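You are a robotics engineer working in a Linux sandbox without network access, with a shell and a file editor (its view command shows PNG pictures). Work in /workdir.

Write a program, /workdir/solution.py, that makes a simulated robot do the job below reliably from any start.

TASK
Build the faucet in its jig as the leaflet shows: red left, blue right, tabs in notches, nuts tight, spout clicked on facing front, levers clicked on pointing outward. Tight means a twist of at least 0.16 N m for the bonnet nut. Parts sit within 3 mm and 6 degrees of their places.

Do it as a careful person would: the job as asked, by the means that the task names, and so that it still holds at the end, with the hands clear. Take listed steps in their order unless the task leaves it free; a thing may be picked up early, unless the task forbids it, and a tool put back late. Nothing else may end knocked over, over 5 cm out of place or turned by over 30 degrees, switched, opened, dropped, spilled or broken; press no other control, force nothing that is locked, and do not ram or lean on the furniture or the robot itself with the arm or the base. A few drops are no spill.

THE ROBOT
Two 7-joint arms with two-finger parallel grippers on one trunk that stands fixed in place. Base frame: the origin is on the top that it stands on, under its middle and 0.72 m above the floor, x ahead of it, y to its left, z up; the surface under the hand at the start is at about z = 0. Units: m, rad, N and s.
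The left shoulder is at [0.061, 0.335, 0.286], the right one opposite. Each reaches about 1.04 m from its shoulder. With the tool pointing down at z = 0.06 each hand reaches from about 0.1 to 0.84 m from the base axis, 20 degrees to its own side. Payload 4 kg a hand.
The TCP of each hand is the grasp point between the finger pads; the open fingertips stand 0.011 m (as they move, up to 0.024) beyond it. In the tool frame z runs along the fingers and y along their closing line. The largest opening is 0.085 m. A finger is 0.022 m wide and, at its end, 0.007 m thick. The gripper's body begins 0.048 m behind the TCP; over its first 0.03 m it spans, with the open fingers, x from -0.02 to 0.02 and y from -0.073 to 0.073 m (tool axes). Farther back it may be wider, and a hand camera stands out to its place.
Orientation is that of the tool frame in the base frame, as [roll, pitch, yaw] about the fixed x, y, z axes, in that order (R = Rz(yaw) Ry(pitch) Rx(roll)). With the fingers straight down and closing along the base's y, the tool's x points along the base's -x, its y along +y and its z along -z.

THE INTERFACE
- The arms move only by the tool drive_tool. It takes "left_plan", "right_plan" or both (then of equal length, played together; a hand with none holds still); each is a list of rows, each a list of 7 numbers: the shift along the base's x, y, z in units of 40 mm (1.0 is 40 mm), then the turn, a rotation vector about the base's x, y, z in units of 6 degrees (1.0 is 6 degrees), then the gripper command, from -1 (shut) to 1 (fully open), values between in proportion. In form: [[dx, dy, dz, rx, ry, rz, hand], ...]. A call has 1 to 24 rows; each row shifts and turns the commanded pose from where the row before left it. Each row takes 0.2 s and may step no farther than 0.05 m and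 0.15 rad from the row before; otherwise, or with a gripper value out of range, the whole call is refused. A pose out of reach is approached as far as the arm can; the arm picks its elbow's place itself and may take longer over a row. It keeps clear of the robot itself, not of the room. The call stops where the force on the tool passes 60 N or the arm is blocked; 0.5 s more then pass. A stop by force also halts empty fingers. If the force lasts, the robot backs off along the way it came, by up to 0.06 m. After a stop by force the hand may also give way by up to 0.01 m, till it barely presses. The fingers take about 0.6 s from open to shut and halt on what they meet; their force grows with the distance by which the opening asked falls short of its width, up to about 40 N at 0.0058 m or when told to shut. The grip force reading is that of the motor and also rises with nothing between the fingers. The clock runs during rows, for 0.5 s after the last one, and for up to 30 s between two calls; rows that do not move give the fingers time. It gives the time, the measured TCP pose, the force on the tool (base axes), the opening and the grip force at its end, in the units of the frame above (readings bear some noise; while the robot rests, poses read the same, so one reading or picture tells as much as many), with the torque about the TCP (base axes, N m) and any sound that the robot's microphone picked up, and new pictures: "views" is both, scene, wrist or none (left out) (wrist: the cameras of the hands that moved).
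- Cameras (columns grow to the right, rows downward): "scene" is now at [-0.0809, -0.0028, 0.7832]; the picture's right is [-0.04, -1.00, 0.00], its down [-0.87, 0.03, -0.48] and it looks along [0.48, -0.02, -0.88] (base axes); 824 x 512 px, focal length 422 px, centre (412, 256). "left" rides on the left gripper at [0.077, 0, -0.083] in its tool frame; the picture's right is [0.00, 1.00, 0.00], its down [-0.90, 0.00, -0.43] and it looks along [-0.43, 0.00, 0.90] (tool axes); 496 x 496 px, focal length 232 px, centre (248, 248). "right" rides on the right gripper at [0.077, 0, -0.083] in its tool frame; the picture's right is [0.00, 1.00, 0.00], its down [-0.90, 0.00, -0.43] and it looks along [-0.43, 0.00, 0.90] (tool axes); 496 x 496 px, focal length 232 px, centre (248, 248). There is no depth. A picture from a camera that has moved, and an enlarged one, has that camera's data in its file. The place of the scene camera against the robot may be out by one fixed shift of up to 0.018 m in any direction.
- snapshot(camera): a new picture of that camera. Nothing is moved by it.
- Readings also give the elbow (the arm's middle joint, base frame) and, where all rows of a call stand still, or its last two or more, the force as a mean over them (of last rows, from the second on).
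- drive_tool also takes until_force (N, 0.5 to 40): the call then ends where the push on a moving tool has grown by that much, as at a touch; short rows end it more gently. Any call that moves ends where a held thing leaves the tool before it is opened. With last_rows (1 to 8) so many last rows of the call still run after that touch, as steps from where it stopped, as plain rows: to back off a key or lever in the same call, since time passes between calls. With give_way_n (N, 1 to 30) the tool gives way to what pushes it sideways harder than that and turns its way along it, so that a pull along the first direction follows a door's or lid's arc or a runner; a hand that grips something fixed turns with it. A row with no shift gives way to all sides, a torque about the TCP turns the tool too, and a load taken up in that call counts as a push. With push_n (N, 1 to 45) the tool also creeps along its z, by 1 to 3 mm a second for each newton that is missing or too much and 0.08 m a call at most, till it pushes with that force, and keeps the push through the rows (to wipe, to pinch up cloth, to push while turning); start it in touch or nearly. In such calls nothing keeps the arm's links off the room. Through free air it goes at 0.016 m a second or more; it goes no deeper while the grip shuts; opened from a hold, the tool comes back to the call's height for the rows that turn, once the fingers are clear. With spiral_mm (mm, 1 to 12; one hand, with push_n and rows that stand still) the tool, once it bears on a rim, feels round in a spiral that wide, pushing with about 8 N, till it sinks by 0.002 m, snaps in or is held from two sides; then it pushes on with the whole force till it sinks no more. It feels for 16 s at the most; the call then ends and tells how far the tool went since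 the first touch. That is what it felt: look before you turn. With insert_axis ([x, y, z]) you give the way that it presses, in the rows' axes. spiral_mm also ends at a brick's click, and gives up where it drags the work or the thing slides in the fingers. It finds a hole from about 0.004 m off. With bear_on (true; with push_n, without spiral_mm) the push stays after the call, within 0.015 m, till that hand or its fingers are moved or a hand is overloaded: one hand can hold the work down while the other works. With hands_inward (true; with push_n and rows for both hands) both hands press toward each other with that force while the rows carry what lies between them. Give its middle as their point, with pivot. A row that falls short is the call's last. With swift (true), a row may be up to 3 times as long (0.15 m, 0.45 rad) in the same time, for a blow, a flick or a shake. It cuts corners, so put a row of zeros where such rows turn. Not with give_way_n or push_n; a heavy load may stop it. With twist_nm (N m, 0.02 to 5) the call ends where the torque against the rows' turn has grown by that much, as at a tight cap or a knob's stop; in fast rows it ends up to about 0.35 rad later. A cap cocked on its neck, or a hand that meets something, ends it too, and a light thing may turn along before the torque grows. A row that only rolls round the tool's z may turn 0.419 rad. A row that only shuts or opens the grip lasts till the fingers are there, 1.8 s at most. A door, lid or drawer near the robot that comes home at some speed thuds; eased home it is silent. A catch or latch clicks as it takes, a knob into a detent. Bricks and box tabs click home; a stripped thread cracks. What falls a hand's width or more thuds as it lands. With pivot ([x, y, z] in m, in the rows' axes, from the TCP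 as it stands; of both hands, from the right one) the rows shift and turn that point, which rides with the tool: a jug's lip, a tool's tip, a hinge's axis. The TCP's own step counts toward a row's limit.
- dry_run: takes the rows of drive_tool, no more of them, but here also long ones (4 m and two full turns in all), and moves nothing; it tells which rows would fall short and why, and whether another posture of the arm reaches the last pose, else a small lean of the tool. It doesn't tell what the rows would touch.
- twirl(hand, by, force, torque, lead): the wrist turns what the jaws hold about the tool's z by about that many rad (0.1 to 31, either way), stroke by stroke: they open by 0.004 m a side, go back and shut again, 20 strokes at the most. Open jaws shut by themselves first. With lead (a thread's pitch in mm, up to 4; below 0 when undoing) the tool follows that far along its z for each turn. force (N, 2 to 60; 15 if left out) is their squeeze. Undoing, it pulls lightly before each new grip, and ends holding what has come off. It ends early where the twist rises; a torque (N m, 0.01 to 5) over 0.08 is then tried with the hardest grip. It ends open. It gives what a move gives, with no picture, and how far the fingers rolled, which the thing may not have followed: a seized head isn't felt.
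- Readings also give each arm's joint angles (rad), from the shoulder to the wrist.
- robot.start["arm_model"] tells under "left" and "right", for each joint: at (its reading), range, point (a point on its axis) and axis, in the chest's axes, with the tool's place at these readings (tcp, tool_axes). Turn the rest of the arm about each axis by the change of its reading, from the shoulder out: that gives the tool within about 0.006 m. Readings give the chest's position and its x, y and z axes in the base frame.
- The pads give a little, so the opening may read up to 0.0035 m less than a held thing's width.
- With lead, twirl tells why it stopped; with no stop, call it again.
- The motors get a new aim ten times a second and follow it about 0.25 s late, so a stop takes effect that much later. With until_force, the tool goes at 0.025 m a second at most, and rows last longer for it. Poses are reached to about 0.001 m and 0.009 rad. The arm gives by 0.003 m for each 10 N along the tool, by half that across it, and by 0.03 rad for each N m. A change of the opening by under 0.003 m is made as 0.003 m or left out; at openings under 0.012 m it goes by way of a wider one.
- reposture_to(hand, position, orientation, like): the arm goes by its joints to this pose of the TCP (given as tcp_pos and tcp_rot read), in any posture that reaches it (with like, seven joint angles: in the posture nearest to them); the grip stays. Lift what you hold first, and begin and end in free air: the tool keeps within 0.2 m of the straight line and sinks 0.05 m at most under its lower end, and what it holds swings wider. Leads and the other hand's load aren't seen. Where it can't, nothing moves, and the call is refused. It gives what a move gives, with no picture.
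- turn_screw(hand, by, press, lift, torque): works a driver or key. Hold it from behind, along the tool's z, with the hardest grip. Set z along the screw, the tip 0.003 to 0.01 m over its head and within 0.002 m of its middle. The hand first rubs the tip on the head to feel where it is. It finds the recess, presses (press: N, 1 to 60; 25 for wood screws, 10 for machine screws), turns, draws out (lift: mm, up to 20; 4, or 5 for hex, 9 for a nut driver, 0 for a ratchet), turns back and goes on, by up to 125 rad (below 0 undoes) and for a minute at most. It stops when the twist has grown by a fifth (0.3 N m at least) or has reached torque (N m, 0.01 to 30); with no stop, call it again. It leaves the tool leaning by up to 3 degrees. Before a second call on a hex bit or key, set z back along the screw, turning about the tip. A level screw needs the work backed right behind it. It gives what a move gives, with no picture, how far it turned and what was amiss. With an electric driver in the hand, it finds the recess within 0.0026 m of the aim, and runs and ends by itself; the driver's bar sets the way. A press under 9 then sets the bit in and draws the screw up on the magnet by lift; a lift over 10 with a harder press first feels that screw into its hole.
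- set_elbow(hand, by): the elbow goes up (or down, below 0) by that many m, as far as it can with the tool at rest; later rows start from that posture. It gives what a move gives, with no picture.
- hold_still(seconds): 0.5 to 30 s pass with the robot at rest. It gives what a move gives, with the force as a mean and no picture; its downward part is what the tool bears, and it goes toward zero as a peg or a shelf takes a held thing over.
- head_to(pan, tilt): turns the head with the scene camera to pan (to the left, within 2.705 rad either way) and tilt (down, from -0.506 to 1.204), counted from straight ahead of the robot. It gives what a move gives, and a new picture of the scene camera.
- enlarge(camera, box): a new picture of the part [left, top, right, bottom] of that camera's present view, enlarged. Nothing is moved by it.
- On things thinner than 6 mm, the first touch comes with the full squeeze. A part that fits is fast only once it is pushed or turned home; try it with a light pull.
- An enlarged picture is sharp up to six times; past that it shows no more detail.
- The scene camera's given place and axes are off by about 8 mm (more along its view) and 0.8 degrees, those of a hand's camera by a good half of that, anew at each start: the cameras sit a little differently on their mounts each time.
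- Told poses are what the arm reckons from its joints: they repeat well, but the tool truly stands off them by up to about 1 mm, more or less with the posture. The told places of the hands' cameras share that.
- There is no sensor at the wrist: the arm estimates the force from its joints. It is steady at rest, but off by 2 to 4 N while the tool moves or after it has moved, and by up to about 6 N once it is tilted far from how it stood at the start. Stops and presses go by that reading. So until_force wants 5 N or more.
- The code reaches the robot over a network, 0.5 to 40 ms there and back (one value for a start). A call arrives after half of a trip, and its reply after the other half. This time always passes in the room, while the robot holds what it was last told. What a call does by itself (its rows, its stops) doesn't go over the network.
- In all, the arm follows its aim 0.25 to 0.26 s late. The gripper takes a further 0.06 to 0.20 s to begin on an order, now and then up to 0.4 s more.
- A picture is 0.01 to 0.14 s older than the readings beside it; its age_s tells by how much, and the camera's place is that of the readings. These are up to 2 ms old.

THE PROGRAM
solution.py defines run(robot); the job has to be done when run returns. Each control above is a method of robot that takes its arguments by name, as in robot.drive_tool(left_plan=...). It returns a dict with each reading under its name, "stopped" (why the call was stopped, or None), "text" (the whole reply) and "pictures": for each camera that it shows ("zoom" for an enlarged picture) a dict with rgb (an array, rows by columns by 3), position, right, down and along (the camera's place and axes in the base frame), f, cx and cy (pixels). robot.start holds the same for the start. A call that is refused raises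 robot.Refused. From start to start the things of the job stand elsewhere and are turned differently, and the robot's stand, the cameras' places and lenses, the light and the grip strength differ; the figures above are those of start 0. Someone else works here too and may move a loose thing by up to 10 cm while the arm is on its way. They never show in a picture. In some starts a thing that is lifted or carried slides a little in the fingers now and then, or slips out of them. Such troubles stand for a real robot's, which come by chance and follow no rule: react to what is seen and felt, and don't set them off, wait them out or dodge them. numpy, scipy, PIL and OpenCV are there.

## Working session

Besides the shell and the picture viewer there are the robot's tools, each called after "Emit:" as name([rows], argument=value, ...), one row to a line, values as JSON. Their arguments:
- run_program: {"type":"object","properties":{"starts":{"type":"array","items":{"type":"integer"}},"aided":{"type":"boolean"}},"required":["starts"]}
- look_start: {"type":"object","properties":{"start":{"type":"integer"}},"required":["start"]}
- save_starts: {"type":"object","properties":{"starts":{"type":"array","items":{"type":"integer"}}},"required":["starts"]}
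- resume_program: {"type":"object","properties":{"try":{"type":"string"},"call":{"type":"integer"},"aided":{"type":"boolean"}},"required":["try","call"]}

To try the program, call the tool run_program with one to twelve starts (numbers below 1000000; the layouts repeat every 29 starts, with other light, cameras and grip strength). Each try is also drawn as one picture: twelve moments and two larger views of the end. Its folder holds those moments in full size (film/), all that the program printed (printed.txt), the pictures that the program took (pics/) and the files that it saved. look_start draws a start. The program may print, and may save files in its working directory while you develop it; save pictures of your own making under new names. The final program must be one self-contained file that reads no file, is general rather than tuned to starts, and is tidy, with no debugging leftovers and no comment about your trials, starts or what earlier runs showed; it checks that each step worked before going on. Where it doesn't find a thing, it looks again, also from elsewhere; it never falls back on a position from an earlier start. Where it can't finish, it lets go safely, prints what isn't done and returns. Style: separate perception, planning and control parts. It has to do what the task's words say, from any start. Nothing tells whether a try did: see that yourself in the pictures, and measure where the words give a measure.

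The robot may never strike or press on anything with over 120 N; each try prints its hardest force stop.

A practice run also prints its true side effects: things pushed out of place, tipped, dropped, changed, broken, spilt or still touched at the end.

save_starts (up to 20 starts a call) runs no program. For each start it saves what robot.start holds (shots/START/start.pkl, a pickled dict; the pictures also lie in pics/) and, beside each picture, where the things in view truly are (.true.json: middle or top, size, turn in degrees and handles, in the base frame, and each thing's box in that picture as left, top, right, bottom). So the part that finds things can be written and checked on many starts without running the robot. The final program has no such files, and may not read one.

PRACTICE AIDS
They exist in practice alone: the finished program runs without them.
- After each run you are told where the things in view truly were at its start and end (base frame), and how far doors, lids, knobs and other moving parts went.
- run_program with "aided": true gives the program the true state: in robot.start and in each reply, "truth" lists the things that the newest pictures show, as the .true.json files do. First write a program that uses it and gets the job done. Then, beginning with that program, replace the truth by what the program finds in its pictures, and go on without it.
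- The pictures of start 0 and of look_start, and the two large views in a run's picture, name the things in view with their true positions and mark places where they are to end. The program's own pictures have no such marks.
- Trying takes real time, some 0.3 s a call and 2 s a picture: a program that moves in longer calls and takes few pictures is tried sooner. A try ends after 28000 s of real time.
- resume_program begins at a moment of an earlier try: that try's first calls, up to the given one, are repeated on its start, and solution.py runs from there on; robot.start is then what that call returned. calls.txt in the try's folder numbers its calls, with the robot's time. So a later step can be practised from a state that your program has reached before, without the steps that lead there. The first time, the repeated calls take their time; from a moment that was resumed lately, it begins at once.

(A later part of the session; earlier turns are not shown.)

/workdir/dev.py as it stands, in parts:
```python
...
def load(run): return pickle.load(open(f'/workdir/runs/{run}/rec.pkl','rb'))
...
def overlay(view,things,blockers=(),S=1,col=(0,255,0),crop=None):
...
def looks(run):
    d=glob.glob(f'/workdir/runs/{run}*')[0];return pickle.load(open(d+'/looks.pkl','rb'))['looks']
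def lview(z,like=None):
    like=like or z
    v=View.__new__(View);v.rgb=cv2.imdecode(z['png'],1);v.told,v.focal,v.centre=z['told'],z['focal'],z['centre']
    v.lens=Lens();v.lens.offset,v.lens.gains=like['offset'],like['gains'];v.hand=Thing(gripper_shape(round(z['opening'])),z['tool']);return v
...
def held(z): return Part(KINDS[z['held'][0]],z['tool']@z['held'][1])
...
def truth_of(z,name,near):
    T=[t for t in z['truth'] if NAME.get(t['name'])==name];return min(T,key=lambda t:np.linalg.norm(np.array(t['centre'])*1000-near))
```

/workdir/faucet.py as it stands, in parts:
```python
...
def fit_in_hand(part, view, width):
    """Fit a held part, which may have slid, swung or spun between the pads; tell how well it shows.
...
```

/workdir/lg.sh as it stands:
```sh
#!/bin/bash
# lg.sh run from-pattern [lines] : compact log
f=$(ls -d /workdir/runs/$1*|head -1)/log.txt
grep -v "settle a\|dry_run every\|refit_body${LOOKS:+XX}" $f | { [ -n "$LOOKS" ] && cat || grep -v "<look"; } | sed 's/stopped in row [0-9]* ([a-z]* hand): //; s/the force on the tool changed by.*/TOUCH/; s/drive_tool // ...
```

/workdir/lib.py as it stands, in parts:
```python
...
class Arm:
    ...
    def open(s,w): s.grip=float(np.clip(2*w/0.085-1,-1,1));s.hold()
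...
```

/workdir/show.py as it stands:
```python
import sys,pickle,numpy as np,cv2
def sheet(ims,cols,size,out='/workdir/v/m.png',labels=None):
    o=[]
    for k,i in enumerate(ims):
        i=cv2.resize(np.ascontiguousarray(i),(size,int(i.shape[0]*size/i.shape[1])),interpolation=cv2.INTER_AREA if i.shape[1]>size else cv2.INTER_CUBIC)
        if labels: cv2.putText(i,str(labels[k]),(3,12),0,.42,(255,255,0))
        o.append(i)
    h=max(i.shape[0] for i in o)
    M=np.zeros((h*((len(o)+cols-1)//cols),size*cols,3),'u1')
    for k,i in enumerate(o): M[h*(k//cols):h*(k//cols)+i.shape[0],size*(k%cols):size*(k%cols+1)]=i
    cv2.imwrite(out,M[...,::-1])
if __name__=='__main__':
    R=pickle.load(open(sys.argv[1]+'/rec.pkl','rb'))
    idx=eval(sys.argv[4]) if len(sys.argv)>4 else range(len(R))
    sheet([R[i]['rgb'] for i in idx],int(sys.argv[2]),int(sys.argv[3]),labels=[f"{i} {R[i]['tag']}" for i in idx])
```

Emit:
run_program(starts=[32,15,36,29,8,13,18,26], aided=true)

```text
start 32: the program ran to its end; ended at 1156 s after 690 calls; force stops 0; side effects: none; picture: runs/026_start32/film.png
truly, at the start (base frame, m): red valve cartridge middle [0.505, -0.039, 0.042], turned -37.0 degrees; packing ring middle [0.63, 0.082, 0.022], turned 180.0 degrees; handle bell middle [0.218, 0.147, 0.029], turned 176.0 degrees; blue valve cartridge middle [0.528, 0.071, 0.042], turned -59.0 degrees; packing ring middle [0.63, 0.017, 0.022], turned -180.0 degrees; handle bell middle [0.255, 0.024, 0.035], turned -74.0 degrees; spout collar middle [0.648, 0.146, 0.011], turned -68.0 degrees; lift rod middle [0.64, -0.053, 0.051], turned -180.0 degrees; bonnet nut middle [0.695, 0.082, 0.02], turned 180.0 degrees; red dot lever middle [0.137, 0.074, 0.023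], turned -73.0 degrees; bonnet nut middle [0.7, 0.003, 0.02], turned 68.0 degrees; blue dot lever middle [0.195, 0.053, 0.024], turned -90.0 degrees; gooseneck spout middle [0.415, -0.058, 0.082], turned -90.0 degrees; leaflet middle [0.417, -0.265, 0.133], turned 178.0 degrees; faucet body middle [0.42, 0.062, 0.06], turned -180.0 degrees; faucet parts board middle [0.42, -0.008, 0.036], turned 180.0 degrees
truly, at the end (base frame, m): red valve cartridge middle [0.471, 0.062, 0.094], turned 0.0 degrees; packing ring middle [0.472, 0.062, 0.092], turned 105.0 degrees; handle bell middle [0.368, 0.061, 0.087], turned -159.0 degrees; blue valve cartridge middle [0.369, 0.061, 0.094], turned 180.0 degrees; handle bell middle [0.471, 0.062, 0.087], turned -51.0 degrees; spout collar middle [0.42, 0.063, 0.075], turned -32.0 degrees; lift rod middle [0.42, 0.039, 0.103], turned 165.0 degrees; bonnet nut middle [0.47, 0.063, 0.089], turned 48.0 degrees; red dot lever middle [0.495, 0.063, 0.125], turned -179.0 degrees; blue dot lever middle [0.344, 0.061, 0.125], turned -179.0 degrees; gooseneck spout middle [0.418, 0.107, 0.157], turned -179.0 degrees; leaflet middle [0.417, -0.265, 0.133], turned 178.0 degrees
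collar: the fingers met something on their way to the part
The faucet is built.

start 15: the program ran to its end; ended at 374 s after 669 calls; force stops 0; side effects: none; picture: runs/026_start15/film.png
truly, at the start (base frame, m): red valve cartridge middle [0.544, 0.018, 0.042], turned 170.0 degrees; packing ring middle [0.63, 0.082, 0.022], turned 180.0 degrees; handle bell middle [0.189, 0.166, 0.023], turned -37.0 degrees; blue valve cartridge middle [0.784, -0.017, 0.009], turned -83.0 degrees; packing ring middle [0.63, 0.017, 0.022], turned 180.0 degrees; handle bell middle [0.258, -0.027, 0.035], turned 10.0 degrees; spout collar middle [0.524, 0.159, 0.011], turned -162.0 degrees; lift rod middle [0.64, -0.053, 0.051], turned -180.0 degrees; bonnet nut middle [0.708, 0.084, 0.02], turned -65.0 degrees; red dot lever middle [0.136, 0.066, 0.02], turned -137.0 degrees; bonnet nut middle [0.695, 0.012, 0.02], turned 180.0 degrees; blue dot lever middle [0.195, 0.053, 0.024], turned -90.0 degrees; gooseneck spout middle [0.415, -0.058, 0.082], turned -90.0 degrees; faucet body middle [0.42, 0.062, 0.06], turned 180.0 degrees; leaflet middle [0.458, -0.273, 0.133], turned 179.0 degrees; faucet parts board middle [0.42, -0.008, 0.036], turned 180.0 degrees
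truly, at the end (base frame, m): red valve cartridge middle [0.472, 0.062, 0.094], turned -179.0 degrees; packing ring middle [0.63, 0.082, 0.022], turned 180.0 degrees; handle bell middle [0.189, 0.166, 0.023], turned -37.0 degrees; blue valve cartridge middle [0.419, 0.213, 0.009], turned 96.0 degrees; packing ring middle [0.63, 0.017, 0.022], turned 180.0 degrees; handle bell middle [0.258, -0.027, 0.035], turned 10.0 degrees; spout collar middle [0.524, 0.159, 0.011], turned -162.0 degrees; lift rod middle [0.64, -0.053, 0.051], turned -180.0 degrees; bonnet nut middle [0.708, 0.084, 0.02], turned -65.0 degrees; red dot lever middle [0.136, 0.066, 0.02], turned -137.0 degrees; bonnet nut middle [0.695, 0.012, 0.02], turned 180.0 degrees; blue dot lever middle [0.195, 0.053, 0.024], turned -90.0 degrees; gooseneck spout middle [0.415, -0.058, 0.082], turned -90.0 degrees; leaflet middle [0.458, -0.273, 0.133], turned 179.0 degrees; faucet body middle [0.42, 0.062, 0.06], turned -180.0 degrees
right cartridge: the fingers cannot get at the part
right cartridge: the fingers cannot get at the part
right cartridge: the fingers cannot get at the part
right cartridge: the fingers cannot get at the part
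right cartridge: the fingers cannot get at the part
right cartridge: the fingers cannot get at the part
right cartridge: the fingers cannot get at the part
right cartridge: the fingers cannot get at the part
right cartridge: the fingers cannot get at the part
right cartridge: the fingers cannot get at the part
right cartridge: the fingers cannot get at the part
right cartridge: the fingers cannot get at the part
Giving up: the right cartridge could not be fitted
Not fitted: right cartridge, left ring, right ring, left nut, right nut, collar, left bell, right bell, lift rod, spout, left lever, right lever

start 36: the program ran to its end; ended at 1229 s after 711 calls; force stops 0; side effects: none; picture: runs/026_start36/film.png
truly, at the start (base frame, m): red valve cartridge middle [0.069, -0.147, 0.03], turned 5.0 degrees; packing ring middle [0.17, -0.082, 0.022], turned 0.0 degrees; handle bell middle [0.62, -0.148, 0.029], turned 157.0 degrees; blue valve cartridge middle [0.294, 0.019, 0.042], turned 136.0 degrees; packing ring middle [0.17, -0.017, 0.022], turned 0.0 degrees; handle bell middle [0.542, 0.036, 0.035], turned -121.0 degrees; spout collar middle [0.301, -0.137, 0.019], turned -154.0 degrees; lift rod middle [0.16, 0.053, 0.051], turned 0.0 degrees; bonnet nut middle [0.101, -0.074, 0.02], turned 27.0 degrees; red dot lever middle [0.665, -0.053, 0.024], turned -90.0 degrees; bonnet nut middle [0.105, -0.012, 0.02], turned 0.0 degrees; blue dot lever middle [0.605, -0.053, 0.024], turned 90.0 degrees; gooseneck spout middle [0.385, 0.058, 0.082], turned 90.0 degrees; leaflet middle [0.48, 0.27, 0.133], turned 4.0 degrees; faucet body middle [0.38, -0.062, 0.06], turned 0.0 degrees; faucet parts board middle [0.38, 0.008, 0.036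], turned 0.0 degrees
truly, at the end (base frame, m): packing ring middle [0.328, -0.063, 0.092], turned 23.0 degrees; handle bell middle [0.43, -0.061, 0.087], turned 170.0 degrees; blue valve cartridge middle [0.431, -0.061, 0.094], turned -180.0 degrees; packing ring middle [0.43, -0.061, 0.092], turned -104.0 degrees; handle bell middle [0.328, -0.062, 0.087], turned -108.0 degrees; spout collar middle [0.38, -0.062, 0.075], turned 103.0 degrees; lift rod middle [0.379, -0.041, 0.103], turned -28.0 degrees; bonnet nut middle [0.328, -0.063, 0.089], turned 1.0 degrees; red dot lever middle [0.304, -0.062, 0.125], turned -1.0 degrees; bonnet nut middle [0.43, -0.062, 0.089], turned -73.0 degrees; blue dot lever middle [0.454, -0.061, 0.125], turned 0.0 degrees; gooseneck spout middle [0.38, -0.107, 0.157], turned 0.0 degrees; leaflet middle [0.48, 0.27, 0.133], turned 4.0 degrees
left lever: the part slipped out of the fingers
left lever: the fingers cannot get at the part
The faucet is built.

start 29: the program ran to its end; ended at 334 s after 691 calls; force stops 0; side effects: none; picture: runs/026_start29/film.png
truly, at the start (base frame, m): red valve cartridge middle [0.293, 0.043, 0.042], turned -111.0 degrees; packing ring middle [0.17, -0.082, 0.022], turned 0.0 degrees; handle bell middle [0.588, -0.154, 0.028], turned -123.0 degrees; blue valve cartridge middle [0.014, -0.082, 0.009], turned -90.0 degrees; packing ring middle [0.17, -0.017, 0.022], turned 0.0 degrees; handle bell middle [0.528, 0.044, 0.035], turned 171.0 degrees; spout collar middle [0.237, 0.039, 0.023], turned -84.0 degrees; lift rod middle [0.16, 0.053, 0.051], turned 0.0 degrees; bonnet nut middle [0.105, -0.082, 0.02], turned 0.0 degrees; red dot lever middle [0.667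, -0.054, 0.02], turned 4.0 degrees; bonnet nut middle [0.105, -0.012, 0.02], turned 0.0 degrees; blue dot lever middle [0.605, -0.053, 0.024], turned 90.0 degrees; gooseneck spout middle [0.385, 0.058, 0.082], turned 90.0 degrees; faucet body middle [0.38, -0.062, 0.06], turned 0.0 degrees; leaflet middle [0.414, 0.282, 0.133], turned 0.0 degrees; faucet parts board middle [0.38, 0.008, 0.036], turned 0.0 degrees
truly, at the end (base frame, m): red valve cartridge middle [0.329, -0.062, 0.094], turned -180.0 degrees; packing ring middle [0.17, -0.082, 0.022], turned 0.0 degrees; handle bell middle [0.588, -0.154, 0.028], turned -123.0 degrees; blue valve cartridge middle [0.469, -0.207, 0.03], turned 150.0 degrees; packing ring middle [0.17, -0.017, 0.022], turned 0.0 degrees; handle bell middle [0.528, 0.044, 0.035], turned 171.0 degrees; spout collar middle [0.237, 0.039, 0.023], turned -84.0 degrees; lift rod middle [0.16, 0.053, 0.051], turned 0.0 degrees; bonnet nut middle [0.105, -0.082, 0.02], turned 0.0 degrees; red dot lever middle [0.667, -0.054, 0.02], turned 4.0 degrees; bonnet nut middle [0.105, -0.012, 0.02], turned 0.0 degrees; blue dot lever middle [0.605, -0.053, 0.024], turned 90.0 degrees; gooseneck spout middle [0.385, 0.058, 0.082], turned 90.0 degrees; leaflet middle [0.414, 0.282, 0.133], turned 0.0 degrees; faucet body middle [0.38, -0.062, 0.06], turned 0.0 degrees; faucet parts board middle [0.38, 0.008, 0.036], turned 0.0 degrees
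right cartridge: the fingers cannot get at the part
right cartridge: the fingers cannot get at the part
right cartridge: the fingers cannot get at the part
right cartridge: the fingers cannot get at the part
right cartridge: the fingers cannot get at the part
right cartridge: the fingers cannot get at the part
right cartridge: the fingers cannot get at the part
right cartridge: the fingers cannot get at the part
right cartridge: the fingers cannot get at the part
right cartridge: the fingers cannot get at the part
right cartridge: the fingers cannot get at the part
right cartridge: the fingers cannot get at the part
Giving up: the right cartridge could not be fitted
Not fitted: right cartridge, left ring, right ring, left nut, right nut, collar, left bell, right bell, lift rod, spout, left lever, right lever

start 8: the program ran to its end; ended at 1130 s after 660 calls; force stops 0; side effects: none; picture: runs/026_start8/film.png
truly, at the start (base frame, m): red valve cartridge middle [0.719, 0.159, 0.03], turned -35.0 degrees; packing ring middle [0.63, 0.082, 0.022], turned 180.0 degrees; handle bell middle [0.188, 0.142, 0.031], turned 103.0 degrees; blue valve cartridge middle [0.653, 0.165, 0.03], turned 111.0 degrees; packing ring middle [0.63, 0.017, 0.022], turned -180.0 degrees; handle bell middle [0.19, -0.046, 0.035], turned 97.0 degrees; spout collar middle [0.531, 0.012, 0.023], turned -11.0 degrees; lift rod middle [0.64, -0.053, 0.051], turned -180.0 degrees; bonnet nut middle [0.695, 0.082, 0.02], turned 180.0 degrees; red dot lever middle [0.131, 0.063, 0.02], turned -31.0 degrees; bonnet nut middle [0.695, 0.012, 0.02], turned -180.0 degrees; blue dot lever middle [0.195, 0.053, 0.024], turned -90.0 degrees; gooseneck spout middle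 [0.415, -0.058, 0.082], turned -90.0 degrees; leaflet middle [0.489, -0.281, 0.133], turned 179.0 degrees; faucet body middle [0.42, 0.062, 0.06], turned -180.0 degrees; faucet parts board middle [0.42, -0.008, 0.036], turned 180.0 degrees
truly, at the end (base frame, m): red valve cartridge middle [0.471, 0.062, 0.094], turned 0.0 degrees; packing ring middle [0.471, 0.062, 0.092], turned -120.0 degrees; handle bell middle [0.47, 0.063, 0.087], turned -178.0 degrees; blue valve cartridge middle [0.369, 0.062, 0.094], turned 1.0 degrees; packing ring middle [0.37, 0.061, 0.092], turned -112.0 degrees; handle bell middle [0.37, 0.061, 0.087], turned 121.0 degrees; spout collar middle [0.42, 0.063, 0.075], turned -46.0 degrees; lift rod middle [0.421, 0.04, 0.103], turned 170.0 degrees; red dot lever middle [0.495, 0.062, 0.125], turned 179.0 degrees; bonnet nut middle [0.369, 0.062, 0.089], turned 32.0 degrees; blue dot lever middle [0.345, 0.061, 0.125], turned -179.0 degrees; gooseneck spout middle [0.418, 0.107, 0.157], turned -178.0 degrees; leaflet middle [0.489, -0.281, 0.133], turned 179.0 degrees
left bell: the part is no longer where it was
left bell: the part is not where it was expected
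left bell: the part slipped out of the fingers
The faucet is built.

start 13: the program ran to its end; ended at 1131 s after 670 calls; force stops 0; side effects: none; picture: runs/026_start13/film.png
truly, at the start (base frame, m): red valve cartridge middle [0.592, 0.168, 0.03], turned -82.0 degrees; packing ring middle [0.63, 0.082, 0.022], turned 180.0 degrees; handle bell middle [0.269, -0.01, 0.035], turned -73.0 degrees; blue valve cartridge middle [0.503, 0.155, 0.03], turned 40.0 degrees; packing ring middle [0.63, 0.017, 0.022], turned -180.0 degrees; handle bell middle [0.186, -0.048, 0.035], turned -153.0 degrees; spout collar middle [0.753, -0.042, 0.017], turned 58.0 degrees; lift rod middle [0.64, -0.053, 0.051], turned -180.0 degrees; bonnet nut middle [0.695, 0.082, 0.02], turned 180.0 degrees; red dot lever middle [0.135, 0.053, 0.024], turned 90.0 degrees; bonnet nut middle [0.698, 0.024, 0.02], turned -101.0 degrees; blue dot lever middle [0.195, 0.053, 0.024], turned -90.0 degrees; gooseneck spout middle [0.415, -0.058, 0.082], turned -90.0 degrees; leaflet middle [0.434, -0.272, 0.133], turned 179.0 degrees; faucet body middle [0.42, 0.062, 0.06], turned 180.0 degrees; faucet parts board middle [0.42, -0.008, 0.036], turned 180.0 degrees
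truly, at the end (base frame, m): red valve cartridge middle [0.471, 0.061, 0.094], turned 179.0 degrees; packing ring middle [0.472, 0.061, 0.092], turned 179.0 degrees; handle bell middle [0.471, 0.062, 0.087], turned -49.0 degrees; blue valve cartridge middle [0.369, 0.061, 0.094], turned 1.0 degrees; packing ring middle [0.37, 0.061, 0.092], turned 164.0 degrees; handle bell middle [0.369, 0.061, 0.087], turned -131.0 degrees; spout collar middle [0.42, 0.062, 0.075], turned 52.0 degrees; lift rod middle [0.42, 0.037, 0.103], turned 166.0 degrees; bonnet nut middle [0.471, 0.062, 0.089], turned 47.0 degrees; red dot lever middle [0.495, 0.062, 0.125], turned -180.0 degrees; bonnet nut middle [0.369, 0.062, 0.089], turned -49.0 degrees; blue dot lever middle [0.345, 0.061, 0.125], turned -180.0 degrees; gooseneck spout middle [0.419, 0.107, 0.157], turned -179.0 degrees; leaflet middle [0.434, -0.272, 0.133], turned 179.0 degrees
The faucet is built.

start 18: the program ran to its end; ended at 1171 s after 721 calls; force stops 0; side effects: none; picture: runs/026_start18/film.png
truly, at the start (base frame, m): red valve cartridge middle [0.464, 0.002, 0.042], turned 49.0 degrees; packing ring middle [0.63, 0.082, 0.022], turned 180.0 degrees; handle bell middle [0.25, 0.022, 0.035], turned -68.0 degrees; blue valve cartridge middle [0.532, -0.045, 0.042], turned -160.0 degrees; packing ring middle [0.63, 0.017, 0.022], turned -180.0 degrees; handle bell middle [0.182, 0.155, 0.023], turned 42.0 degrees; spout collar middle [0.753, 0.054, 0.018], turned 161.0 degrees; lift rod middle [0.64, -0.053, 0.051], turned -180.0 degrees; bonnet nut middle [0.695, 0.082, 0.02], turned 180.0 degrees; red dot lever middle [0.135, 0.053, 0.024], turned 90.0 degrees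; bonnet nut middle [0.695, 0.012, 0.02], turned 180.0 degrees; blue dot lever middle [0.195, 0.053, 0.024], turned -90.0 degrees; gooseneck spout middle [0.415, -0.058, 0.082], turned -90.0 degrees; leaflet middle [0.505, -0.266, 0.133], turned -177.0 degrees; faucet body middle [0.42, 0.062, 0.06], turned 180.0 degrees; faucet parts board middle [0.42, -0.008, 0.036], turned 180.0 degrees
truly, at the end (base frame, m): red valve cartridge middle [0.472, 0.061, 0.094], turned 179.0 degrees; packing ring middle [0.472, 0.061, 0.092], turned -165.0 degrees; handle bell middle [0.472, 0.061, 0.087], turned -36.0 degrees; blue valve cartridge middle [0.37, 0.061, 0.094], turned 180.0 degrees; packing ring middle [0.37, 0.06, 0.092], turned -98.0 degrees; handle bell middle [0.37, 0.06, 0.087], turned 53.0 degrees; spout collar middle [0.421, 0.061, 0.075], turned 83.0 degrees; lift rod middle [0.421, 0.04, 0.103], turned 166.0 degrees; bonnet nut middle [0.472, 0.061, 0.089], turned 46.0 degrees; red dot lever middle [0.135, 0.053, 0.024], turned 90.0 degrees; bonnet nut middle [0.37, 0.061, 0.089], turned 31.0 degrees; blue dot lever middle [0.195, 0.053, 0.024], turned -90.0 degrees; gooseneck spout middle [0.479, 0.201, 0.044], turned 180.0 degrees; leaflet middle [0.505, -0.266, 0.133], turned -177.0 degrees
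right ring: the fingers did not close on the part
spout: the part does not go on to its place
spout: the part is not where it was expected
Giving up: no loose spout is to be seen
Not fitted: spout, left lever, right lever

start 26: the program ran to its end; ended at 1084 s after 629 calls; force stops 0; side effects: none; picture: runs/026_start26/film.png
truly, at the start (base frame, m): red valve cartridge middle [0.451, -0.01, 0.042], turned 165.0 degrees; packing ring middle [0.63, 0.082, 0.022], turned 180.0 degrees; handle bell middle [0.21, 0.142, 0.03], turned -131.0 degrees; blue valve cartridge middle [0.532, 0.098, 0.042], turned -97.0 degrees; packing ring middle [0.63, 0.017, 0.022], turned -180.0 degrees; handle bell middle [0.2, -0.047, 0.035], turned -53.0 degrees; spout collar middle [0.507, 0.145, 0.011], turned -55.0 degrees; lift rod middle [0.64, -0.053, 0.051], turned -180.0 degrees; bonnet nut middle [0.695, 0.082, 0.02], turned 180.0 degrees; red dot lever middle [0.135, 0.053, 0.024], turned 90.0 degrees; bonnet nut middle [0.695, 0.012, 0.02], turned 180.0 degrees; blue dot lever middle [0.195, 0.053, 0.024], turned -90.0 degrees; gooseneck spout middle [0.415, -0.058, 0.082], turned -90.0 degrees; leaflet middle [0.439, -0.267, 0.133], turned -177.0 degrees; faucet body middle [0.42, 0.062, 0.06], turned 180.0 degrees; faucet parts board middle [0.42, -0.008, 0.036], turned 180.0 degrees
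truly, at the end (base frame, m): red valve cartridge middle [0.471, 0.063, 0.094], turned -177.0 degrees; packing ring middle [0.471, 0.062, 0.092], turned -143.0 degrees; handle bell middle [0.47, 0.063, 0.087], turned -156.0 degrees; blue valve cartridge middle [0.369, 0.061, 0.094], turned -178.0 degrees; packing ring middle [0.369, 0.061, 0.092], turned 165.0 degrees; handle bell middle [0.368, 0.061, 0.087], turned -34.0 degrees; spout collar middle [0.42, 0.062, 0.075], turned -25.0 degrees; lift rod middle [0.421, 0.038, 0.103], turned 164.0 degrees; bonnet nut middle [0.47, 0.063, 0.089], turned 47.0 degrees; red dot lever middle [0.494, 0.063, 0.125], turned -179.0 degrees; bonnet nut middle [0.368, 0.061, 0.089], turned 33.0 degrees; blue dot lever middle [0.344, 0.061, 0.125], turned -179.0 degrees; gooseneck spout middle [0.418, 0.107, 0.157], turned -179.0 degrees; leaflet middle [0.439, -0.267, 0.133], turned -177.0 degrees
left cartridge: the part is no longer where it was
The faucet is built.
```

```bash
cd /workdir; ./lg.sh 026*start29 "fill right cart" 75 | cut -c1-260
```

```text
 88 fill right cartridge ==================== t 126.8 cpu 23.22 wait 226.19
 88 inspect
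 89 ELBOW set from -14.73 to -8.87 [149.9 -218.1 681.9] moved [0.5 0.2 0.3]
 93 <locate blue cartridge 0.59 [43.5 -82. 8.6 90.9 -89.6] ERR[-0.5 -0.1 -0.9 0.9 0. ] 
 94 <plan_step mounts False cost 20.61 w 60.0 lean 90.87 open 74.0 74.0 [13.3 -82.1 20.7 0. -0.9 90.2] [469.5 -207.3 21.6 0.6 0.6 -134.8] (7.3s)
 94 take
 95 grip 74.1
 99 <quality 0.58 [43.7 -81.9 8.8 91. -90.1] ERR[-0.3 0.3 -0.8 1. 0. ] 
 101 . {'until_force': 9} t 157.4 [13.1 -81.4 21.3] F [-1.7 0.9 1.9] w 74.1 None 
 106 grip 60.0
 106 <take opening 60.0 of 60.0 
 108 set_down
 112 ELBOW set from -45.59 to -7.49 [249. -245.9 653. ] moved [0.1 0. 0. ]
 114 <fit_in_hand 0.69 change [-0.7 -0. 0. ] [-0.8 -0.1 -0.2] ERR[-0.5 -0.1 -0.2 1. 0. ] 
 117 <hold_at miss [-0.3 0.2 0.2] [-0.2 0.1 -0.2] 
 118 . {'until_force': 5} t 182.3 [469.6 -207.5 22.6] F [-1.2 0.1 4.2] w 60.0 None 
 120 inspect
 121 ELBOW set from -23.02 to -11.7 [281.9 -211.1 623. ] moved [0. -0.1 -0.5]
 123 ELBOW set from -20.2 to -14.31 [210. -222. 664.] moved [0. 0. 0.3]
 127 ELBOW set from -20.73 to -16.84 [245.9 -226.8 649. ] moved [0. 0. -0.1]
 129 <locate blue cartridge 0.59 [447.3 -186.3 8.2 90. 45.7] ERR[-1.2 -0.2 -0.9 0. 0. ] 
 130 <plan_step mounts False cost 7.98 w 8.8 lean 2.0 open 22.8 22.8 [486.1 -224.2 26.9 28. 28.6 -224.4] [452.3 -201.6 55.1 -15.1 -45.6 -198.3] 
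 130 take
 131 grip 22.8
 133 ELBOW set from -38.68 to -23.58 [382.9 -279.1 551.9] moved [-0.1 0.5 0.8]
 135 <quality 0.71 [447. -185.3 8.8 90.3 45.8] ERR[-1.5 0.8 -0.4 0.3 0. ] 
 136 . {'until_force': 9} t 207.0 [486.3 -224.1 27. ] F [0.3 -0.4 0.9] w 22.8 None 
 138 grip 8.7
 138 <take opening 8.7 of 8.8 
 140 set_down
 141 ELBOW set from -36.57 to -24.71 [415.1 -257. 499.9] moved [-0.4 -0.5 0.1]
 143 ELBOW set from -30.41 to -22.02 [387. -266. 543.9] moved [0.1 -0.3 -0.6]
 145 ELBOW set from -26.18 to -13.47 [146. -118.1 639.2] moved [0.3 -0.1 0.1]
 147 <fit_in_hand 0.8 change [-0.3 -0. -0.8] [-0.1 -0.4 -0.2] ERR[0. 0.2 -0.5 0.3 -0.1] 
 148 <hold_at miss [-0.5 -0. 0.4] [-0.2 0.3 -0. ] 
 149 . {'until_force': 5} t 222.8 [452.2 -201.3 54.1] F [-1.3 3.4 2.8] w 8.7 None 
 151 inspect
 152 ELBOW set from -21.6 to -10.08 [168. -70.9 599.9] moved [0. 0. 0.2]
 154 ELBOW set from -20.45 to -7.3 [105. -193. 681.] moved [0.3 -0.4 -0.1]
 155 . {} t 232.7 [421.1 -244.6 184.6] F [-1.3 1.3 1.9] w 22.3 None ['right hand out of reach, approached as far as the arm can: row 8 (row 8: joint 3, 5 at its end (1 is
 158 . {} t 235.2 [440.4 -189.4 184.2] F [-1.3 1.1 1.3] w 85.1 None ['right hand out of reach, approached as far as the arm can: row 3 (row 3: joint 3, 5 at its end (1 is
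 159 <locate blue cartridge 0.72 [468.2 -207.1 -0.5 0. 59.7] ERR[-0.7 -0.1 -0.5 0. -0.3] (1.0s)
 160 dry_run right hand would fall short: row 1, 2, 3, 4, 5, 6 (row 1: joint 3, 5 at its end (1 is at the shoulder); short by 0.062 m and 0.524 rad; another posture of th
 161 dry_run right hand would fall short: row 1, 2, 3, 4, 5, 6 (row 1: joint 3, 5 at its end (1 is at the shoulder); short by 0.058 m and 0.663 rad; another posture of th
 162 dry_run right hand would fall short: row 1, 2, 3, 4, 5, 6 (row 1: joint 3, 5 at its end (1 is at the shoulder); short by 0.058 m and 0.349 rad; another posture of th
 163 dry_run right hand would fall short: row 1, 2, 3, 4, 5, 6, 7 (row 1: joint 3, 5 at its end (1 is at the shoulder); short by 0.005 m and 0.087 rad; another posture of
 164 dry_run right hand would fall short: row 1, 2, 3, 4, 5, 6 (row 1: joint 3, 5 at its end (1 is at the shoulder); short by 0.058 m and 0.192 rad; another posture of th
 165 dry_run right hand would fall short: row 1, 2, 3, 4, 5, 6, 7 (row 1: joint 3, 5 at its end (1 is at the shoulder); short by 0.008 m and 0.14 rad; another posture of 
 166 dry_run right hand would fall short: row 1, 2, 3, 4, 5, 6 (row 1: joint 3, 5 at its end (1 is at the shoulder); short by 0.058 m and 0.105 rad; another posture of th
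 167 dry_run right hand would fall short: row 1, 2, 3, 4, 5, 6, 7 (row 1: joint 3, 5 at its end (1 is at the shoulder); short by 0.01 m and 0.192 rad; another posture of 
 168 dry_run right hand would fall short: row 1, 2, 3, 4, 5, 6 (row 1: joint 3, 5 at its end (1 is at the shoulder); short by 0.052 m and 0.192 rad; another posture of th
 169 dry_run right hand would fall short: row 1, 2, 3, 4, 5, 6 (row 1: joint 3, 5 at its end (1 is at the shoulder); short by 0.061 m and 0.524 rad; another posture of th
 170 dry_run right hand would fall short: row 1, 2, 3, 4, 5, 6, 7 (row 1: joint 3, 5 at its end (1 is at the shoulder); short by 0.013 m and 0.297 rad; another posture of
 171 dry_run right hand would fall short: row 1, 2, 3, 4, 5, 6 (row 1: joint 3, 5 at its end (1 is at the shoulder); short by 0.057 m and 0.663 rad; another posture of th
 172 dry_run right hand would fall short: row 1, 2, 3, 4, 5, 6 (row 1: joint 3, 5 at its end (1 is at the shoulder); short by 0.058 m and 0.367 rad; another posture of th
 173 dry_run right hand would fall short: row 1, 2, 3, 4, 5, 6 (row 1: joint 3, 5 at its end (1 is at the shoulder); short by 0.058 m and 0.349 rad; another posture of th
 174 dry_run right hand would fall short: row 1, 2, 3, 4, 5, 6, 7, 8, 9, 10 (row 1: joint 3, 5 at its end (1 is at the shoulder); short by 0.003 m and 0.07 rad; another p
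 175 dry_run right hand would fall short: row 1, 2, 3, 4, 5, 6, 7 (row 1: joint 3, 5 at its end (1 is at the shoulder); short by 0.005 m and 0.087 rad; another posture of
 176 dry_run right hand would fall short: row 1, 2, 3, 4, 5, 6 (row 1: joint 3, 5 at its end (1 is at the shoulder); short by 0.047 m and 0.419 rad; another posture of th
 177 dry_run right hand would fall short: row 1, 2, 3, 4, 5, 6 (row 1: joint 3, 5 at its end (1 is at the shoulder); short by 0.058 m and 0.192 rad; another posture of th
 178 dry_run right hand would fall short: row 1, 2, 3, 4, 5, 6, 7, 8, 9, 10 (row 1: joint 3, 5 at its end (1 is at the shoulder); short by 0.005 m and 0.14 rad; another p
 179 dry_run right hand would fall short: row 1, 2, 3, 4, 5, 6, 7 (row 1: joint 3, 5 at its end (1 is at the shoulder); short by 0.008 m and 0.14 rad; another posture of 
 180 dry_run right hand would fall short: row 1, 2, 3, 4, 5, 6 (row 1: joint 3, 5 at its end (1 is at the shoulder); short by 0.062 m and 0.524 rad; another posture of th
 181 dry_run right hand would fall short: row 1, 2, 3, 4, 5, 6 (row 1: joint 3, 5 at its end (1 is at the shoulder); short by 0.058 m and 0.663 rad; another posture of th
 182 dry_run right hand would fall short: row 1, 2, 3, 4, 5, 6 (row 1: joint 3, 5 at its end (1 is at the shoulder); short by 0.058 m and 0.349 rad; another posture of th
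 183 dry_run right hand would fall short: row 1, 2, 3, 4, 5, 6, 7 (row 1: joint 3, 5 at its end (1 is at the shoulder); short by 0.005 m and 0.087 rad; another posture of
 184 dry_run right hand would fall short: row 1, 2, 3, 4, 5, 6 (row 1: joint 3, 5 at its end (1 is at the shoulder); short by 0.058 m and 0.192 rad; another posture of th
 185 dry_run right hand would fall short: row 1, 2, 3, 4, 5, 6, 7 (row 1: joint 3, 5 at its end (1 is at the shoulder); short by 0.008 m and 0.14 rad; another posture of 
 186 dry_run right hand would fall short: row 1, 2, 3, 4, 5, 6, 7 (row 1: joint 3, 5 at its end (1 is at the shoulder); short by 0.058 m and 0.105 rad; another posture of
 187 dry_run right hand would fall short: row 1, 2, 3, 4, 5, 6, 7 (row 1: joint 3, 5 at its end (1 is at the shoulder); short by 0.01 m and 0.192 rad; another posture of 
 188 dry_run right hand would fall short: row 1, 2, 3, 4, 5, 6, 7 (row 1: joint 3, 5 at its end (1 is at the shoulder); short by 0.052 m and 0.192 rad; another posture of
 189 dry_run right hand would fall short: row 1, 2, 3, 4, 5, 6 (row 1: joint 3, 5 at its end (1 is at the shoulder); short by 0.061 m and 0.524 rad; another posture of th
 190 dry_run right hand would fall short: row 1, 2, 3, 4, 5, 6, 7 (row 1: joint 3, 5 at its end (1 is at the shoulder); short by 0.013 m and 0.297 rad; another posture of
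 191 dry_run right hand would fall short: row 1, 2, 3, 4, 5, 6 (row 1: joint 3, 5 at its end (1 is at the shoulder); short by 0.057 m and 0.663 rad; another posture of th
 192 dry_run right hand would fall short: row 1, 2, 3, 4, 5, 6, 7 (row 1: joint 3, 5 at its end (1 is at the shoulder); short by 0.058 m and 0.367 rad; another posture of
```

```bash
cd /workdir && grep -h "dry_run" runs/026_start15/log.txt | grep -v "every row" | cut -c1-420 | head -8;  grep -h "dry_run" runs/026_start29/log.txt | grep -v "every row" | cut -c1-420 | head -5; grep -h ELBOW runs/026_start{32,36}/log.txt | cut -c1-120 | head -40
```

```text
 125   dry_run left hand would fall short: row 1, 2, 3, 4, 5, 6, 7 (row 1: joint 3, 5 at its end (1 is at the shoulder); short by 0.141 m and 0.733 rad; another posture of the arm reaches the last pose)
 126   dry_run left hand would fall short: row 1, 2, 3, 4, 5, 6, 7 (row 1: joint 3, 5 at its end (1 is at the shoulder); short by 0.128 m and 0.559 rad; another posture of the arm reaches the last pose)
 127   dry_run left hand would fall short: row 1, 2, 3, 4, 5, 6, 7 (row 1: joint 3, 5 at its end (1 is at the shoulder); short by 0.141 m and 0.733 rad; another posture of the arm reaches the last pose)
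 128   dry_run left hand would fall short: row 1, 2, 3, 4, 5, 6, 7 (row 1: joint 3, 5 at its end (1 is at the shoulder); short by 0.129 m and 0.559 rad; another posture of the arm reaches the last pose)
 129   dry_run left hand would fall short: row 1, 2, 3, 4, 5, 6, 7 (row 1: joint 3, 5 at its end (1 is at the shoulder); short by 0.127 m and 0.559 rad; another posture of the arm reaches the last pose)
 130   dry_run left hand would fall short: row 1, 2, 3, 4, 5, 6, 7 (row 1: joint 3, 5 at its end (1 is at the shoulder); short by 0.137 m and 0.663 rad; another posture of the arm reaches the last pose)
 131   dry_run left hand would fall short: row 1, 2, 3, 4, 5, 6, 7 (row 1: joint 3, 5 at its end (1 is at the shoulder); short by 0.149 m and 0.82 rad; another posture of the arm reaches the last pose)
 132   dry_run left hand would fall short: row 1, 2, 3, 4, 5, 6, 7 (row 1: joint 3, 5 at its end (1 is at the shoulder); short by 0.091 m and 0.401 rad; another posture of the arm reaches the last pose)
 160   dry_run right hand would fall short: row 1, 2, 3, 4, 5, 6 (row 1: joint 3, 5 at its end (1 is at the shoulder); short by 0.062 m and 0.524 rad; another posture of the arm reaches the last pose)
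 161   dry_run right hand would fall short: row 1, 2, 3, 4, 5, 6 (row 1: joint 3, 5 at its end (1 is at the shoulder); short by 0.058 m and 0.663 rad; another posture of the arm reaches the last pose)
 162   dry_run right hand would fall short: row 1, 2, 3, 4, 5, 6 (row 1: joint 3, 5 at its end (1 is at the shoulder); short by 0.058 m and 0.349 rad; another posture of the arm reaches the last pose)
 163   dry_run right hand would fall short: row 1, 2, 3, 4, 5, 6, 7 (row 1: joint 3, 5 at its end (1 is at the shoulder); short by 0.005 m and 0.087 rad; another posture of the arm reaches the last pose)
 164   dry_run right hand would fall short: row 1, 2, 3, 4, 5, 6 (row 1: joint 3, 5 at its end (1 is at the shoulder); short by 0.058 m and 0.192 rad; another posture of the arm reaches the last pose)
  14   ELBOW set from -19.54 to -12.91 [120.8 208.  684. ] moved [-0.8  0.  -0.3]
  17   ELBOW set from -21.95 to -14.18 [189.8 181.9 658. ] moved [-0.7 -0.4  0.1]
  20   ELBOW set from -27.36 to -20.6 [273.1 153.9 604.1] moved [-0.1  0.3  0.1]
  22   ELBOW set from -29.74 to -11.6 [365.8 175.1 529.8] moved [-0.1 -0.4 -0.3]
  26   ELBOW set from -20.1 to -13.48 [151.9 194.9 674. ] moved [0.4 0.  0.3]
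  29   ELBOW set from -17.67 to -11.78 [162.3 192.1 671.1] moved [-0.3 -0.3  0.3]
  34   ELBOW set from -14.14 to -4.42 [196.  204.2 664. ] moved [0.5 0.2 0.3]
  37   ELBOW set from -25.08 to -12.97 [175.1 171.9 659.1] moved [0.  0.2 0.1]
  40   ELBOW set from -34.88 to -12.98 [175.1 172.  659.1] moved [ 0.  -0.2 -0.5]
  42   ELBOW set from -17.43 to -9.87 [159.9 207.1 675.9] moved [ 0.2  0.1 -0.3]
  45   ELBOW set from -40.86 to -28.59 [350.  151.1 533.1] moved [0.2 0.2 0.9]
  47   ELBOW set from -29.34 to -19.32 [354.1 164.  537.9] moved [-0.1 -0.1  0. ]
  50   ELBOW set from -27.24 to -21.08 [264.  151.9 608. ] moved [ 0.2  0.1 -0.3]
  53   ELBOW set from -23.14 to -16.53 [179.9 174.1 657.9] moved [ 0.4 -0.2  0.1]
  56   ELBOW set from -16.41 to -7.73 [127.  226.8 689. ] moved [0.3 0.  0. ]
  62    ELBOW set from -20.79 to -13.42 [164.2 153.9 653.9] moved [-0.4 -0.2  0.8]
  65    ELBOW set from -20.33 to -15.82 [171.9 117.3 632. ] moved [-0.2 -0.5  0.4]
  70    ELBOW set from -29.64 to -8.02 [304.2  99.  540.1] moved [ 0.4 -0.6  0.5]
  72    ELBOW set from -24.4 to -5.69 [264.9 136.  599.1] moved [ 0.1  0.  -0.3]
  80    ELBOW set from -26.23 to -12.46 [270.9  96.1 565. ] moved [0.2 0.5 0.1]
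  82    ELBOW set from -21.48 to -17.27 [247.   95.9 582. ] moved [ 0.2  0.1 -0.3]
 100    ELBOW set from -25.84 to -14.65 [219.1 155.1 635.2] moved [ 1.  -0.3  0.1]
 102    ELBOW set from -17.34 to -10.93 [217.  176.  645.2] moved [-0.2 -0.4 -0.4]
 106    ELBOW set from -16.51 to -11.41 [173.9 198.8 669.2] moved [0.3 0.2 0.1]
 111    ELBOW set from -16.81 to -11.03 [187.  182.1 659. ] moved [-0.1  0.   0.3]
 116    ELBOW set from -24.72 to -7.0 [296.9 207.  611. ] moved [0.5 0.1 0.2]
 118    ELBOW set from -27.44 to -15.88 [250.8 154.9 618. ] moved [ 0.3 -0.2 -0.3]
 125    ELBOW set from -22.77 to -6.53 [297.9 170.  593.9] moved [0.3 0.2 0.4]
 127    ELBOW set from -21.01 to -16.34 [251.1 153.1 617. ] moved [-0.5 -0.1  0. ]
 129    ELBOW set from -14.98 to -8.41 [150.8 198.  675. ] moved [-0.3 -0.1 -0.8]
 147    ELBOW set from -15.74 to -10.81 [157.  176.2 666.1] moved [-0.2  0.1  0.2]
 152    ELBOW set from -21.44 to -17.52 [238.  165.9 631.2] moved [ 0.1 -0.1  0.1]
 154    ELBOW set from -22.47 to -17.63 [221.  177.2 643.9] moved [-0.1  0.4 -0.5]
 158    ELBOW set from -26.07 to -7.21 [288.1 219.  621.9] moved [0.  0.2 0.1]
 161    ELBOW set from -15.22 to -5.95 [302.  216.1 611. ] moved [-0.1  0.1 -0.8]
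 166    ELBOW set from -37.37 to -21.81 [370.  177.9 527.1] moved [0.1 0.1 0.1]
 168    ELBOW set from -45.65 to -20.86 [329.1 150.9 556. ] moved [0.4 0.  0.5]
 176    ELBOW set from -30.59 to -15.69 [356. 148. 523.] moved [0.1 0.4 0.3]
 178    ELBOW set from -29.2 to -15.22 [339.8 160.9 551.1] moved [ 0.3  0.1 -0.1]
 188    ELBOW set from -22.02 to -5.34 [234.9 188.1 642. ] moved [-0.2 -0.1 -0.3]
```

```bash
cd /workdir && export OPENBLAS_NUM_THREADS=1 PYTHONPATH=$PYTHONPATH:/workdir; python - <<'E'
import pickle,numpy as np
np.set_printoptions(precision=3,suppress=True,linewidth=170)
st=pickle.load(open('shots/0/start.pkl','rb'))
for h in ('left','right'):
    m=st['arm_model'][h]
    for k in m: print(h,k,np.array(m[k]).round(3).tolist())
for s in range(0,12):
    st=pickle.load(open(f'shots/{s}/start.pkl','rb'));print(s,np.degrees(st['left_joint angles']).round(),np.degrees(st['right_joint angles']).round())
E
./lg.sh 026*start18 "fill spout" 60 | grep -v ELBOW | cut -c1-200
```

```text
left at [0.279, 0.168, -0.426, 1.524, 0.07, 1.464, 2.435]
left range [[-3.054, 3.054], [-2.199, 2.199], [-3.054, 3.054], [0.035, 2.531], [-3.054, 3.054], [-2.042, 2.042], [-3.054, 3.054]]
left point [[0.06, 0.33, -0.128], [0.062, 0.335, 0.0], [0.097, 0.332, 0.208], [0.127, 0.317, 0.415], [0.28, 0.178, 0.394], [0.36, 0.109, 0.382], [0.36, 0.109, 0.215]]
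left axis [[0.0, 0.0, -1.0], [0.276, 0.961, 0.0], [0.161, -0.046, 0.986], [0.643, 0.763, -0.069], [0.756, -0.646, -0.106], [0.65, 0.76, 0.0], [0.0, -0.0, -1.0]]
 522 fill spout ==================== t 891.0 cpu 90.21 wait 1847.36
 522 inspect
 528 <locate spout 0.36 [459.5 -57.8 11.5 0. 179.7] ERR[-0.4 0.4 -1.8 0. -0.3] 
 528 <locate spout 0.36 [459.5 -57.8 11.5 0. 179.7] ERR[-0.4 0.4 -1.8 0. -0.3] 
 529 <plan_step mounts True cost 0.36 w 20.8 lean 0.06 open 34.8 34.8 [459.5 -57.8 103.4 -0. -0. 179.7] [419.9 62. 177.9 0.1 0. 90.4] 
 529 take
 530 grip 34.6
 535 <quality 0.3 [458.9 -57.9 11.6 0.2 -179.8] ERR[-0.8 -0.1 -1.6 0.2 0.2] 
 536 . {'until_force': 9} t 909.0 [458.7 -57.7 103. ] F [0.7 -0.7 1.8] w 34.6 None 
 537 grip 20.9
 537 <take opening 20.9 of 20.8 
 539 insert
 546 <fit_in_hand 0.21 change [31.1 0.3 -11.7] [-0. 28. 0.2] ERR[-0.8 1.3 -0.4 1.2 -0.3] 
 550 <hold_at miss [1.4 0.8 3. ] [-0.1 -0.4 0.2] 
 551 . {'until_force': 6} t 926.5 [421. 62.7 188.1] F [0.1 1.5 -2. ] w 20.9 TOUCH
 551 <push_on at [1.7 10.8 0.4 -0. ] 
 552 <fit_in_hand 0.19 change [22.2 0. -16.1] [0.5 19.5 0.5] ERR[-0.1 1.3 -0.1 -12.7 -0.4] 
 557 <hold_at miss [-0.1 -0. 0.7] [0.2 -0.2 0.2] 
 558 . {'until_force': 6} t 932.1 [419.8 62.1 192.5] F [1.9 1.5 -0.9] w 20.9 TOUCH
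 558 <push_on at [0.6 15.2 0.3 0.2] 
 559 <fit_in_hand 0.18 change [7.6 1.4 2.8] [-0.9 7.6 0.5] ERR[-0.5 4.6 -7.1 -24.6 0.1] 
 560 . {'push_n': 8, 'spiral_mm': 3} t 939.6 [416.8 65.1 185.2] F [-0.6 0.3 2.3] w 20.9 it sank and bears again, or is held from 
 561 . {'until_force': 6} t 940.6 [417. 65.2 185.1] F [1.1 1. 1.5] w 20.9 TOUCH
 561 <push_on at [4.1 7.8 1.6 0.6] 
 567 <hold_at miss [0.1 0.5 0.6] [0.7 -0.1 0.1] 
 568 . {'until_force': 6} t 946.4 [420.1 62. 194.3] F [-0.8 1.6 -3.2] w 20.9 TOUCH
 568 <push_on at [0.7 17. 0.6 0.2] 
 569 <fit_in_hand 0.15 change [3.5 1.3 8.5] [0.2 3.9 15.1] ERR[10.4 2.2 -9.3 -28.8 -14.7] 
 570 . {'push_n': 8, 'spiral_mm': 3} t 949.1 [420. 66. 188.2] F [0.1 0.5 -2.7] w 20.9 it sank and bears again, or is held from 
 571 . {'until_force': 6} t 950.2 [420.1 66.2 188. ] F [0.7 -0.2 -0.9] w 20.9 TOUCH
 571 <push_on at [4. 10.7 1.5 0.2] 
 576 <hold_at miss [-0. -0.5 -0.3] [0.2 -0.1 0.2] 
 577 . {'until_force': 6} t 955.4 [419.4 62.3 190.6] F [1.6 1.1 -0.8] w 20.9 TOUCH
 577 <push_on at [1. 13.3 0.4 0.2] 
 578 <fit_in_hand 0.09 change [24.4 0.7 -17.3] [-0.3 21.7 0.3] ERR[-1. 0.6 -2.8 -10.7 0.2] 
 579 . {'push_n': 8, 'spiral_mm': 3} t 958.4 [420. 64.3 185.1] F [0.3 0.2 0.7] w 20.9 it sank and bears again, or is held from 
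 580 . {'until_force': 6} t 959.4 [420.1 64.4 185. ] F [0.5 0.3 0.2] w 20.9 TOUCH
 580 <push_on at [2.3 7.7 1.3 -0.8] 
 582 SETBACK insert the part does not go on to its place
 582 make_safe
 584 set_down
 589 <fit_in_hand 0.19 change [14.5 1.7 -2.9] [-1. 13.3 0.7] ERR[-0.8 2.8 -6.3 -20.6 -0. ] 
 590 <hold_at miss [-0.1 0. 0.6] [0. 0.1 0.1] 
 591 . {'until_force': 5} t 971.4 [479.4 162.4 90.7] F [0.1 -0.9 -0.7] w 20.9 None 
 593 inspect
 601 <locate spout 0.16 [477.4 238.1 -15. 2.3 -88.1] ERR[-0.5 -4.9 11.4 -36.7 -178.1] 
 601 <locate spout 0.15 [476.7 238.7 -17.9 0. -88.2] ERR[-0.9 -7.1 6.8 -39. -178.2] (1.1s)
 601 make_safe
 601 surveyTraceback (most recent call last):
  File "<stdin>", line 6, in <module>
numpy._core._exceptions._UFuncOutputCastingError: Cannot cast ufunc 'multiply' output from dtype('float64') to dtype('bool') with casting rule 'same_kind'
```

```bash
cd /workdir && export OPENBLAS_NUM_THREADS=1 PYTHONPATH=$PYTHONPATH:/workdir; python - <<'E'
import pickle,numpy as np
np.set_printoptions(precision=3,suppress=True,linewidth=170)
for s in range(0,8):
    st=pickle.load(open(f'shots/{s}/start.pkl','rb'));print(s,np.degrees(st['left_joint angles']).round(),np.degrees(st['right_joint angles']).round())
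print(st['arm_model']['right'])
E
cat > t/a.py <<'E'
from dev import *
L=looks('026_start18');ims=[]
for i,z in enumerate(L):
    if len(z['filled'])==10 and len(ims)<8 and ('look_in_hand' in z['tag'] or ims):
        v=lview(z);t=truth_of(z,'spout',np.zeros(3));print(i,z['tag'],t['tilt'],t['centre'])
        if z['held']: p=held(z);fit_in_hand(p,v,20.8);ims.append(overlay(v,[p]))
        else: ims.append(v.rgb)
sheet(ims,4,380)
E
python t/a.py
```

```text
0 [ 16.  10. -24.  87.   4.  84. 140.] [-28.  30. -66.  80.  27.  87. 144.]
1 [-13.  13. -41.  95.   9.  75. 151.] [  1.  21. -38.  81.  13.  83. 141.]
2 [ 19.   2. -11.  93.   0.  86. 149.] [ 21.  10. -19.  85.   3.  86. 140.]
3 [-11.  12. -39.  88.   8.  83. 152.] [  8.  22. -32.  81.  11.  81. 140.]
4 [ 14.   8. -25.  84.   3.  89. 141.] [-17.  15. -50.  81.  11.  89. 148.]
5 [-25.   6. -43.  88.   4.  87. 161.] [ 39.  12.  -1.  79.   0.  89. 140.]
6 [-43.  25. -70.  87.  24.  84. 151.] [ 13.   8. -26.  85.   3.  88. 141.]
7 [ 23.  11. -19.  87.   4.  82. 138.] [-42.  25. -88.  87.  25.  92. 135.]
{'at': [-0.72553, 0.44227, -1.53502, 1.51337, 0.44314, 1.60745, 2.35253], 'range': [[-3.05433, 3.05433], [-2.19911, 2.19911], [-3.05433, 3.05433], [0.03491, 2.53073], [-3.05433, 3.05433], [-2.04204, 2.04204], [-3.05433, 3.05433]], 'point': [[0.06, -0.33, -0.1283], [0.0564, -0.334, 0.0], [0.1196, -0.3985, 0.1902], [0.1828, -0.4543, 0.383], [0.3255, -0.3026, 0.3934], [0.4, -0.2274, 0.3972], [0.4, -0.2274, 0.2298]], 'axis': [[0.0, 0.0, 1.0], [0.6635, 0.7481, 0.0], [-0.3202, 0.284, -0.9038], [-0.6519, 0.6261, 0.4278], [-0.7046, -0.7087, -0.0365], [-0.7091, 0.7051, -0.0009], [-0.0006, 0.0007, 1.0]], 'slides': [False, False, False, False, False, False, False], 'tcp': [0.4, -0.2275, 0.0877], 'tool_axes': [[-1.0, 0.0008, -0.0006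], [0.0008, 1.0, -0.0007], [0.0006, -0.0007, -1.0]]}
83 ['fill', 'fetch', 'insert', 'look_in_hand'] 27 [0.421, 0.102, 0.168]
84 ['fill', 'fetch', 'insert', 'look_in_hand'] 32 [0.421, 0.105, 0.163]
85 ['fill', 'fetch', 'insert', 'look_in_hand'] 32 [0.42, 0.104, 0.168]
86 ['fill', 'fetch', 'insert', 'look_in_hand'] 32 [0.42, 0.105, 0.17]
87 ['fill', 'fetch', 'insert', 'look_in_hand'] 32 [0.42, 0.105, 0.167]
88 ['fill', 'make_safe', 'set_down', 'look_in_hand'] 35 [0.481, 0.204, 0.089]
89 ['fetch', 'inspect', 'close_views', 'views_from'] 39 [0.479, 0.201, 0.044]
90 ['fetch', 'inspect', 'close_views', 'views_from'] 39 [0.479, 0.201, 0.044]
```

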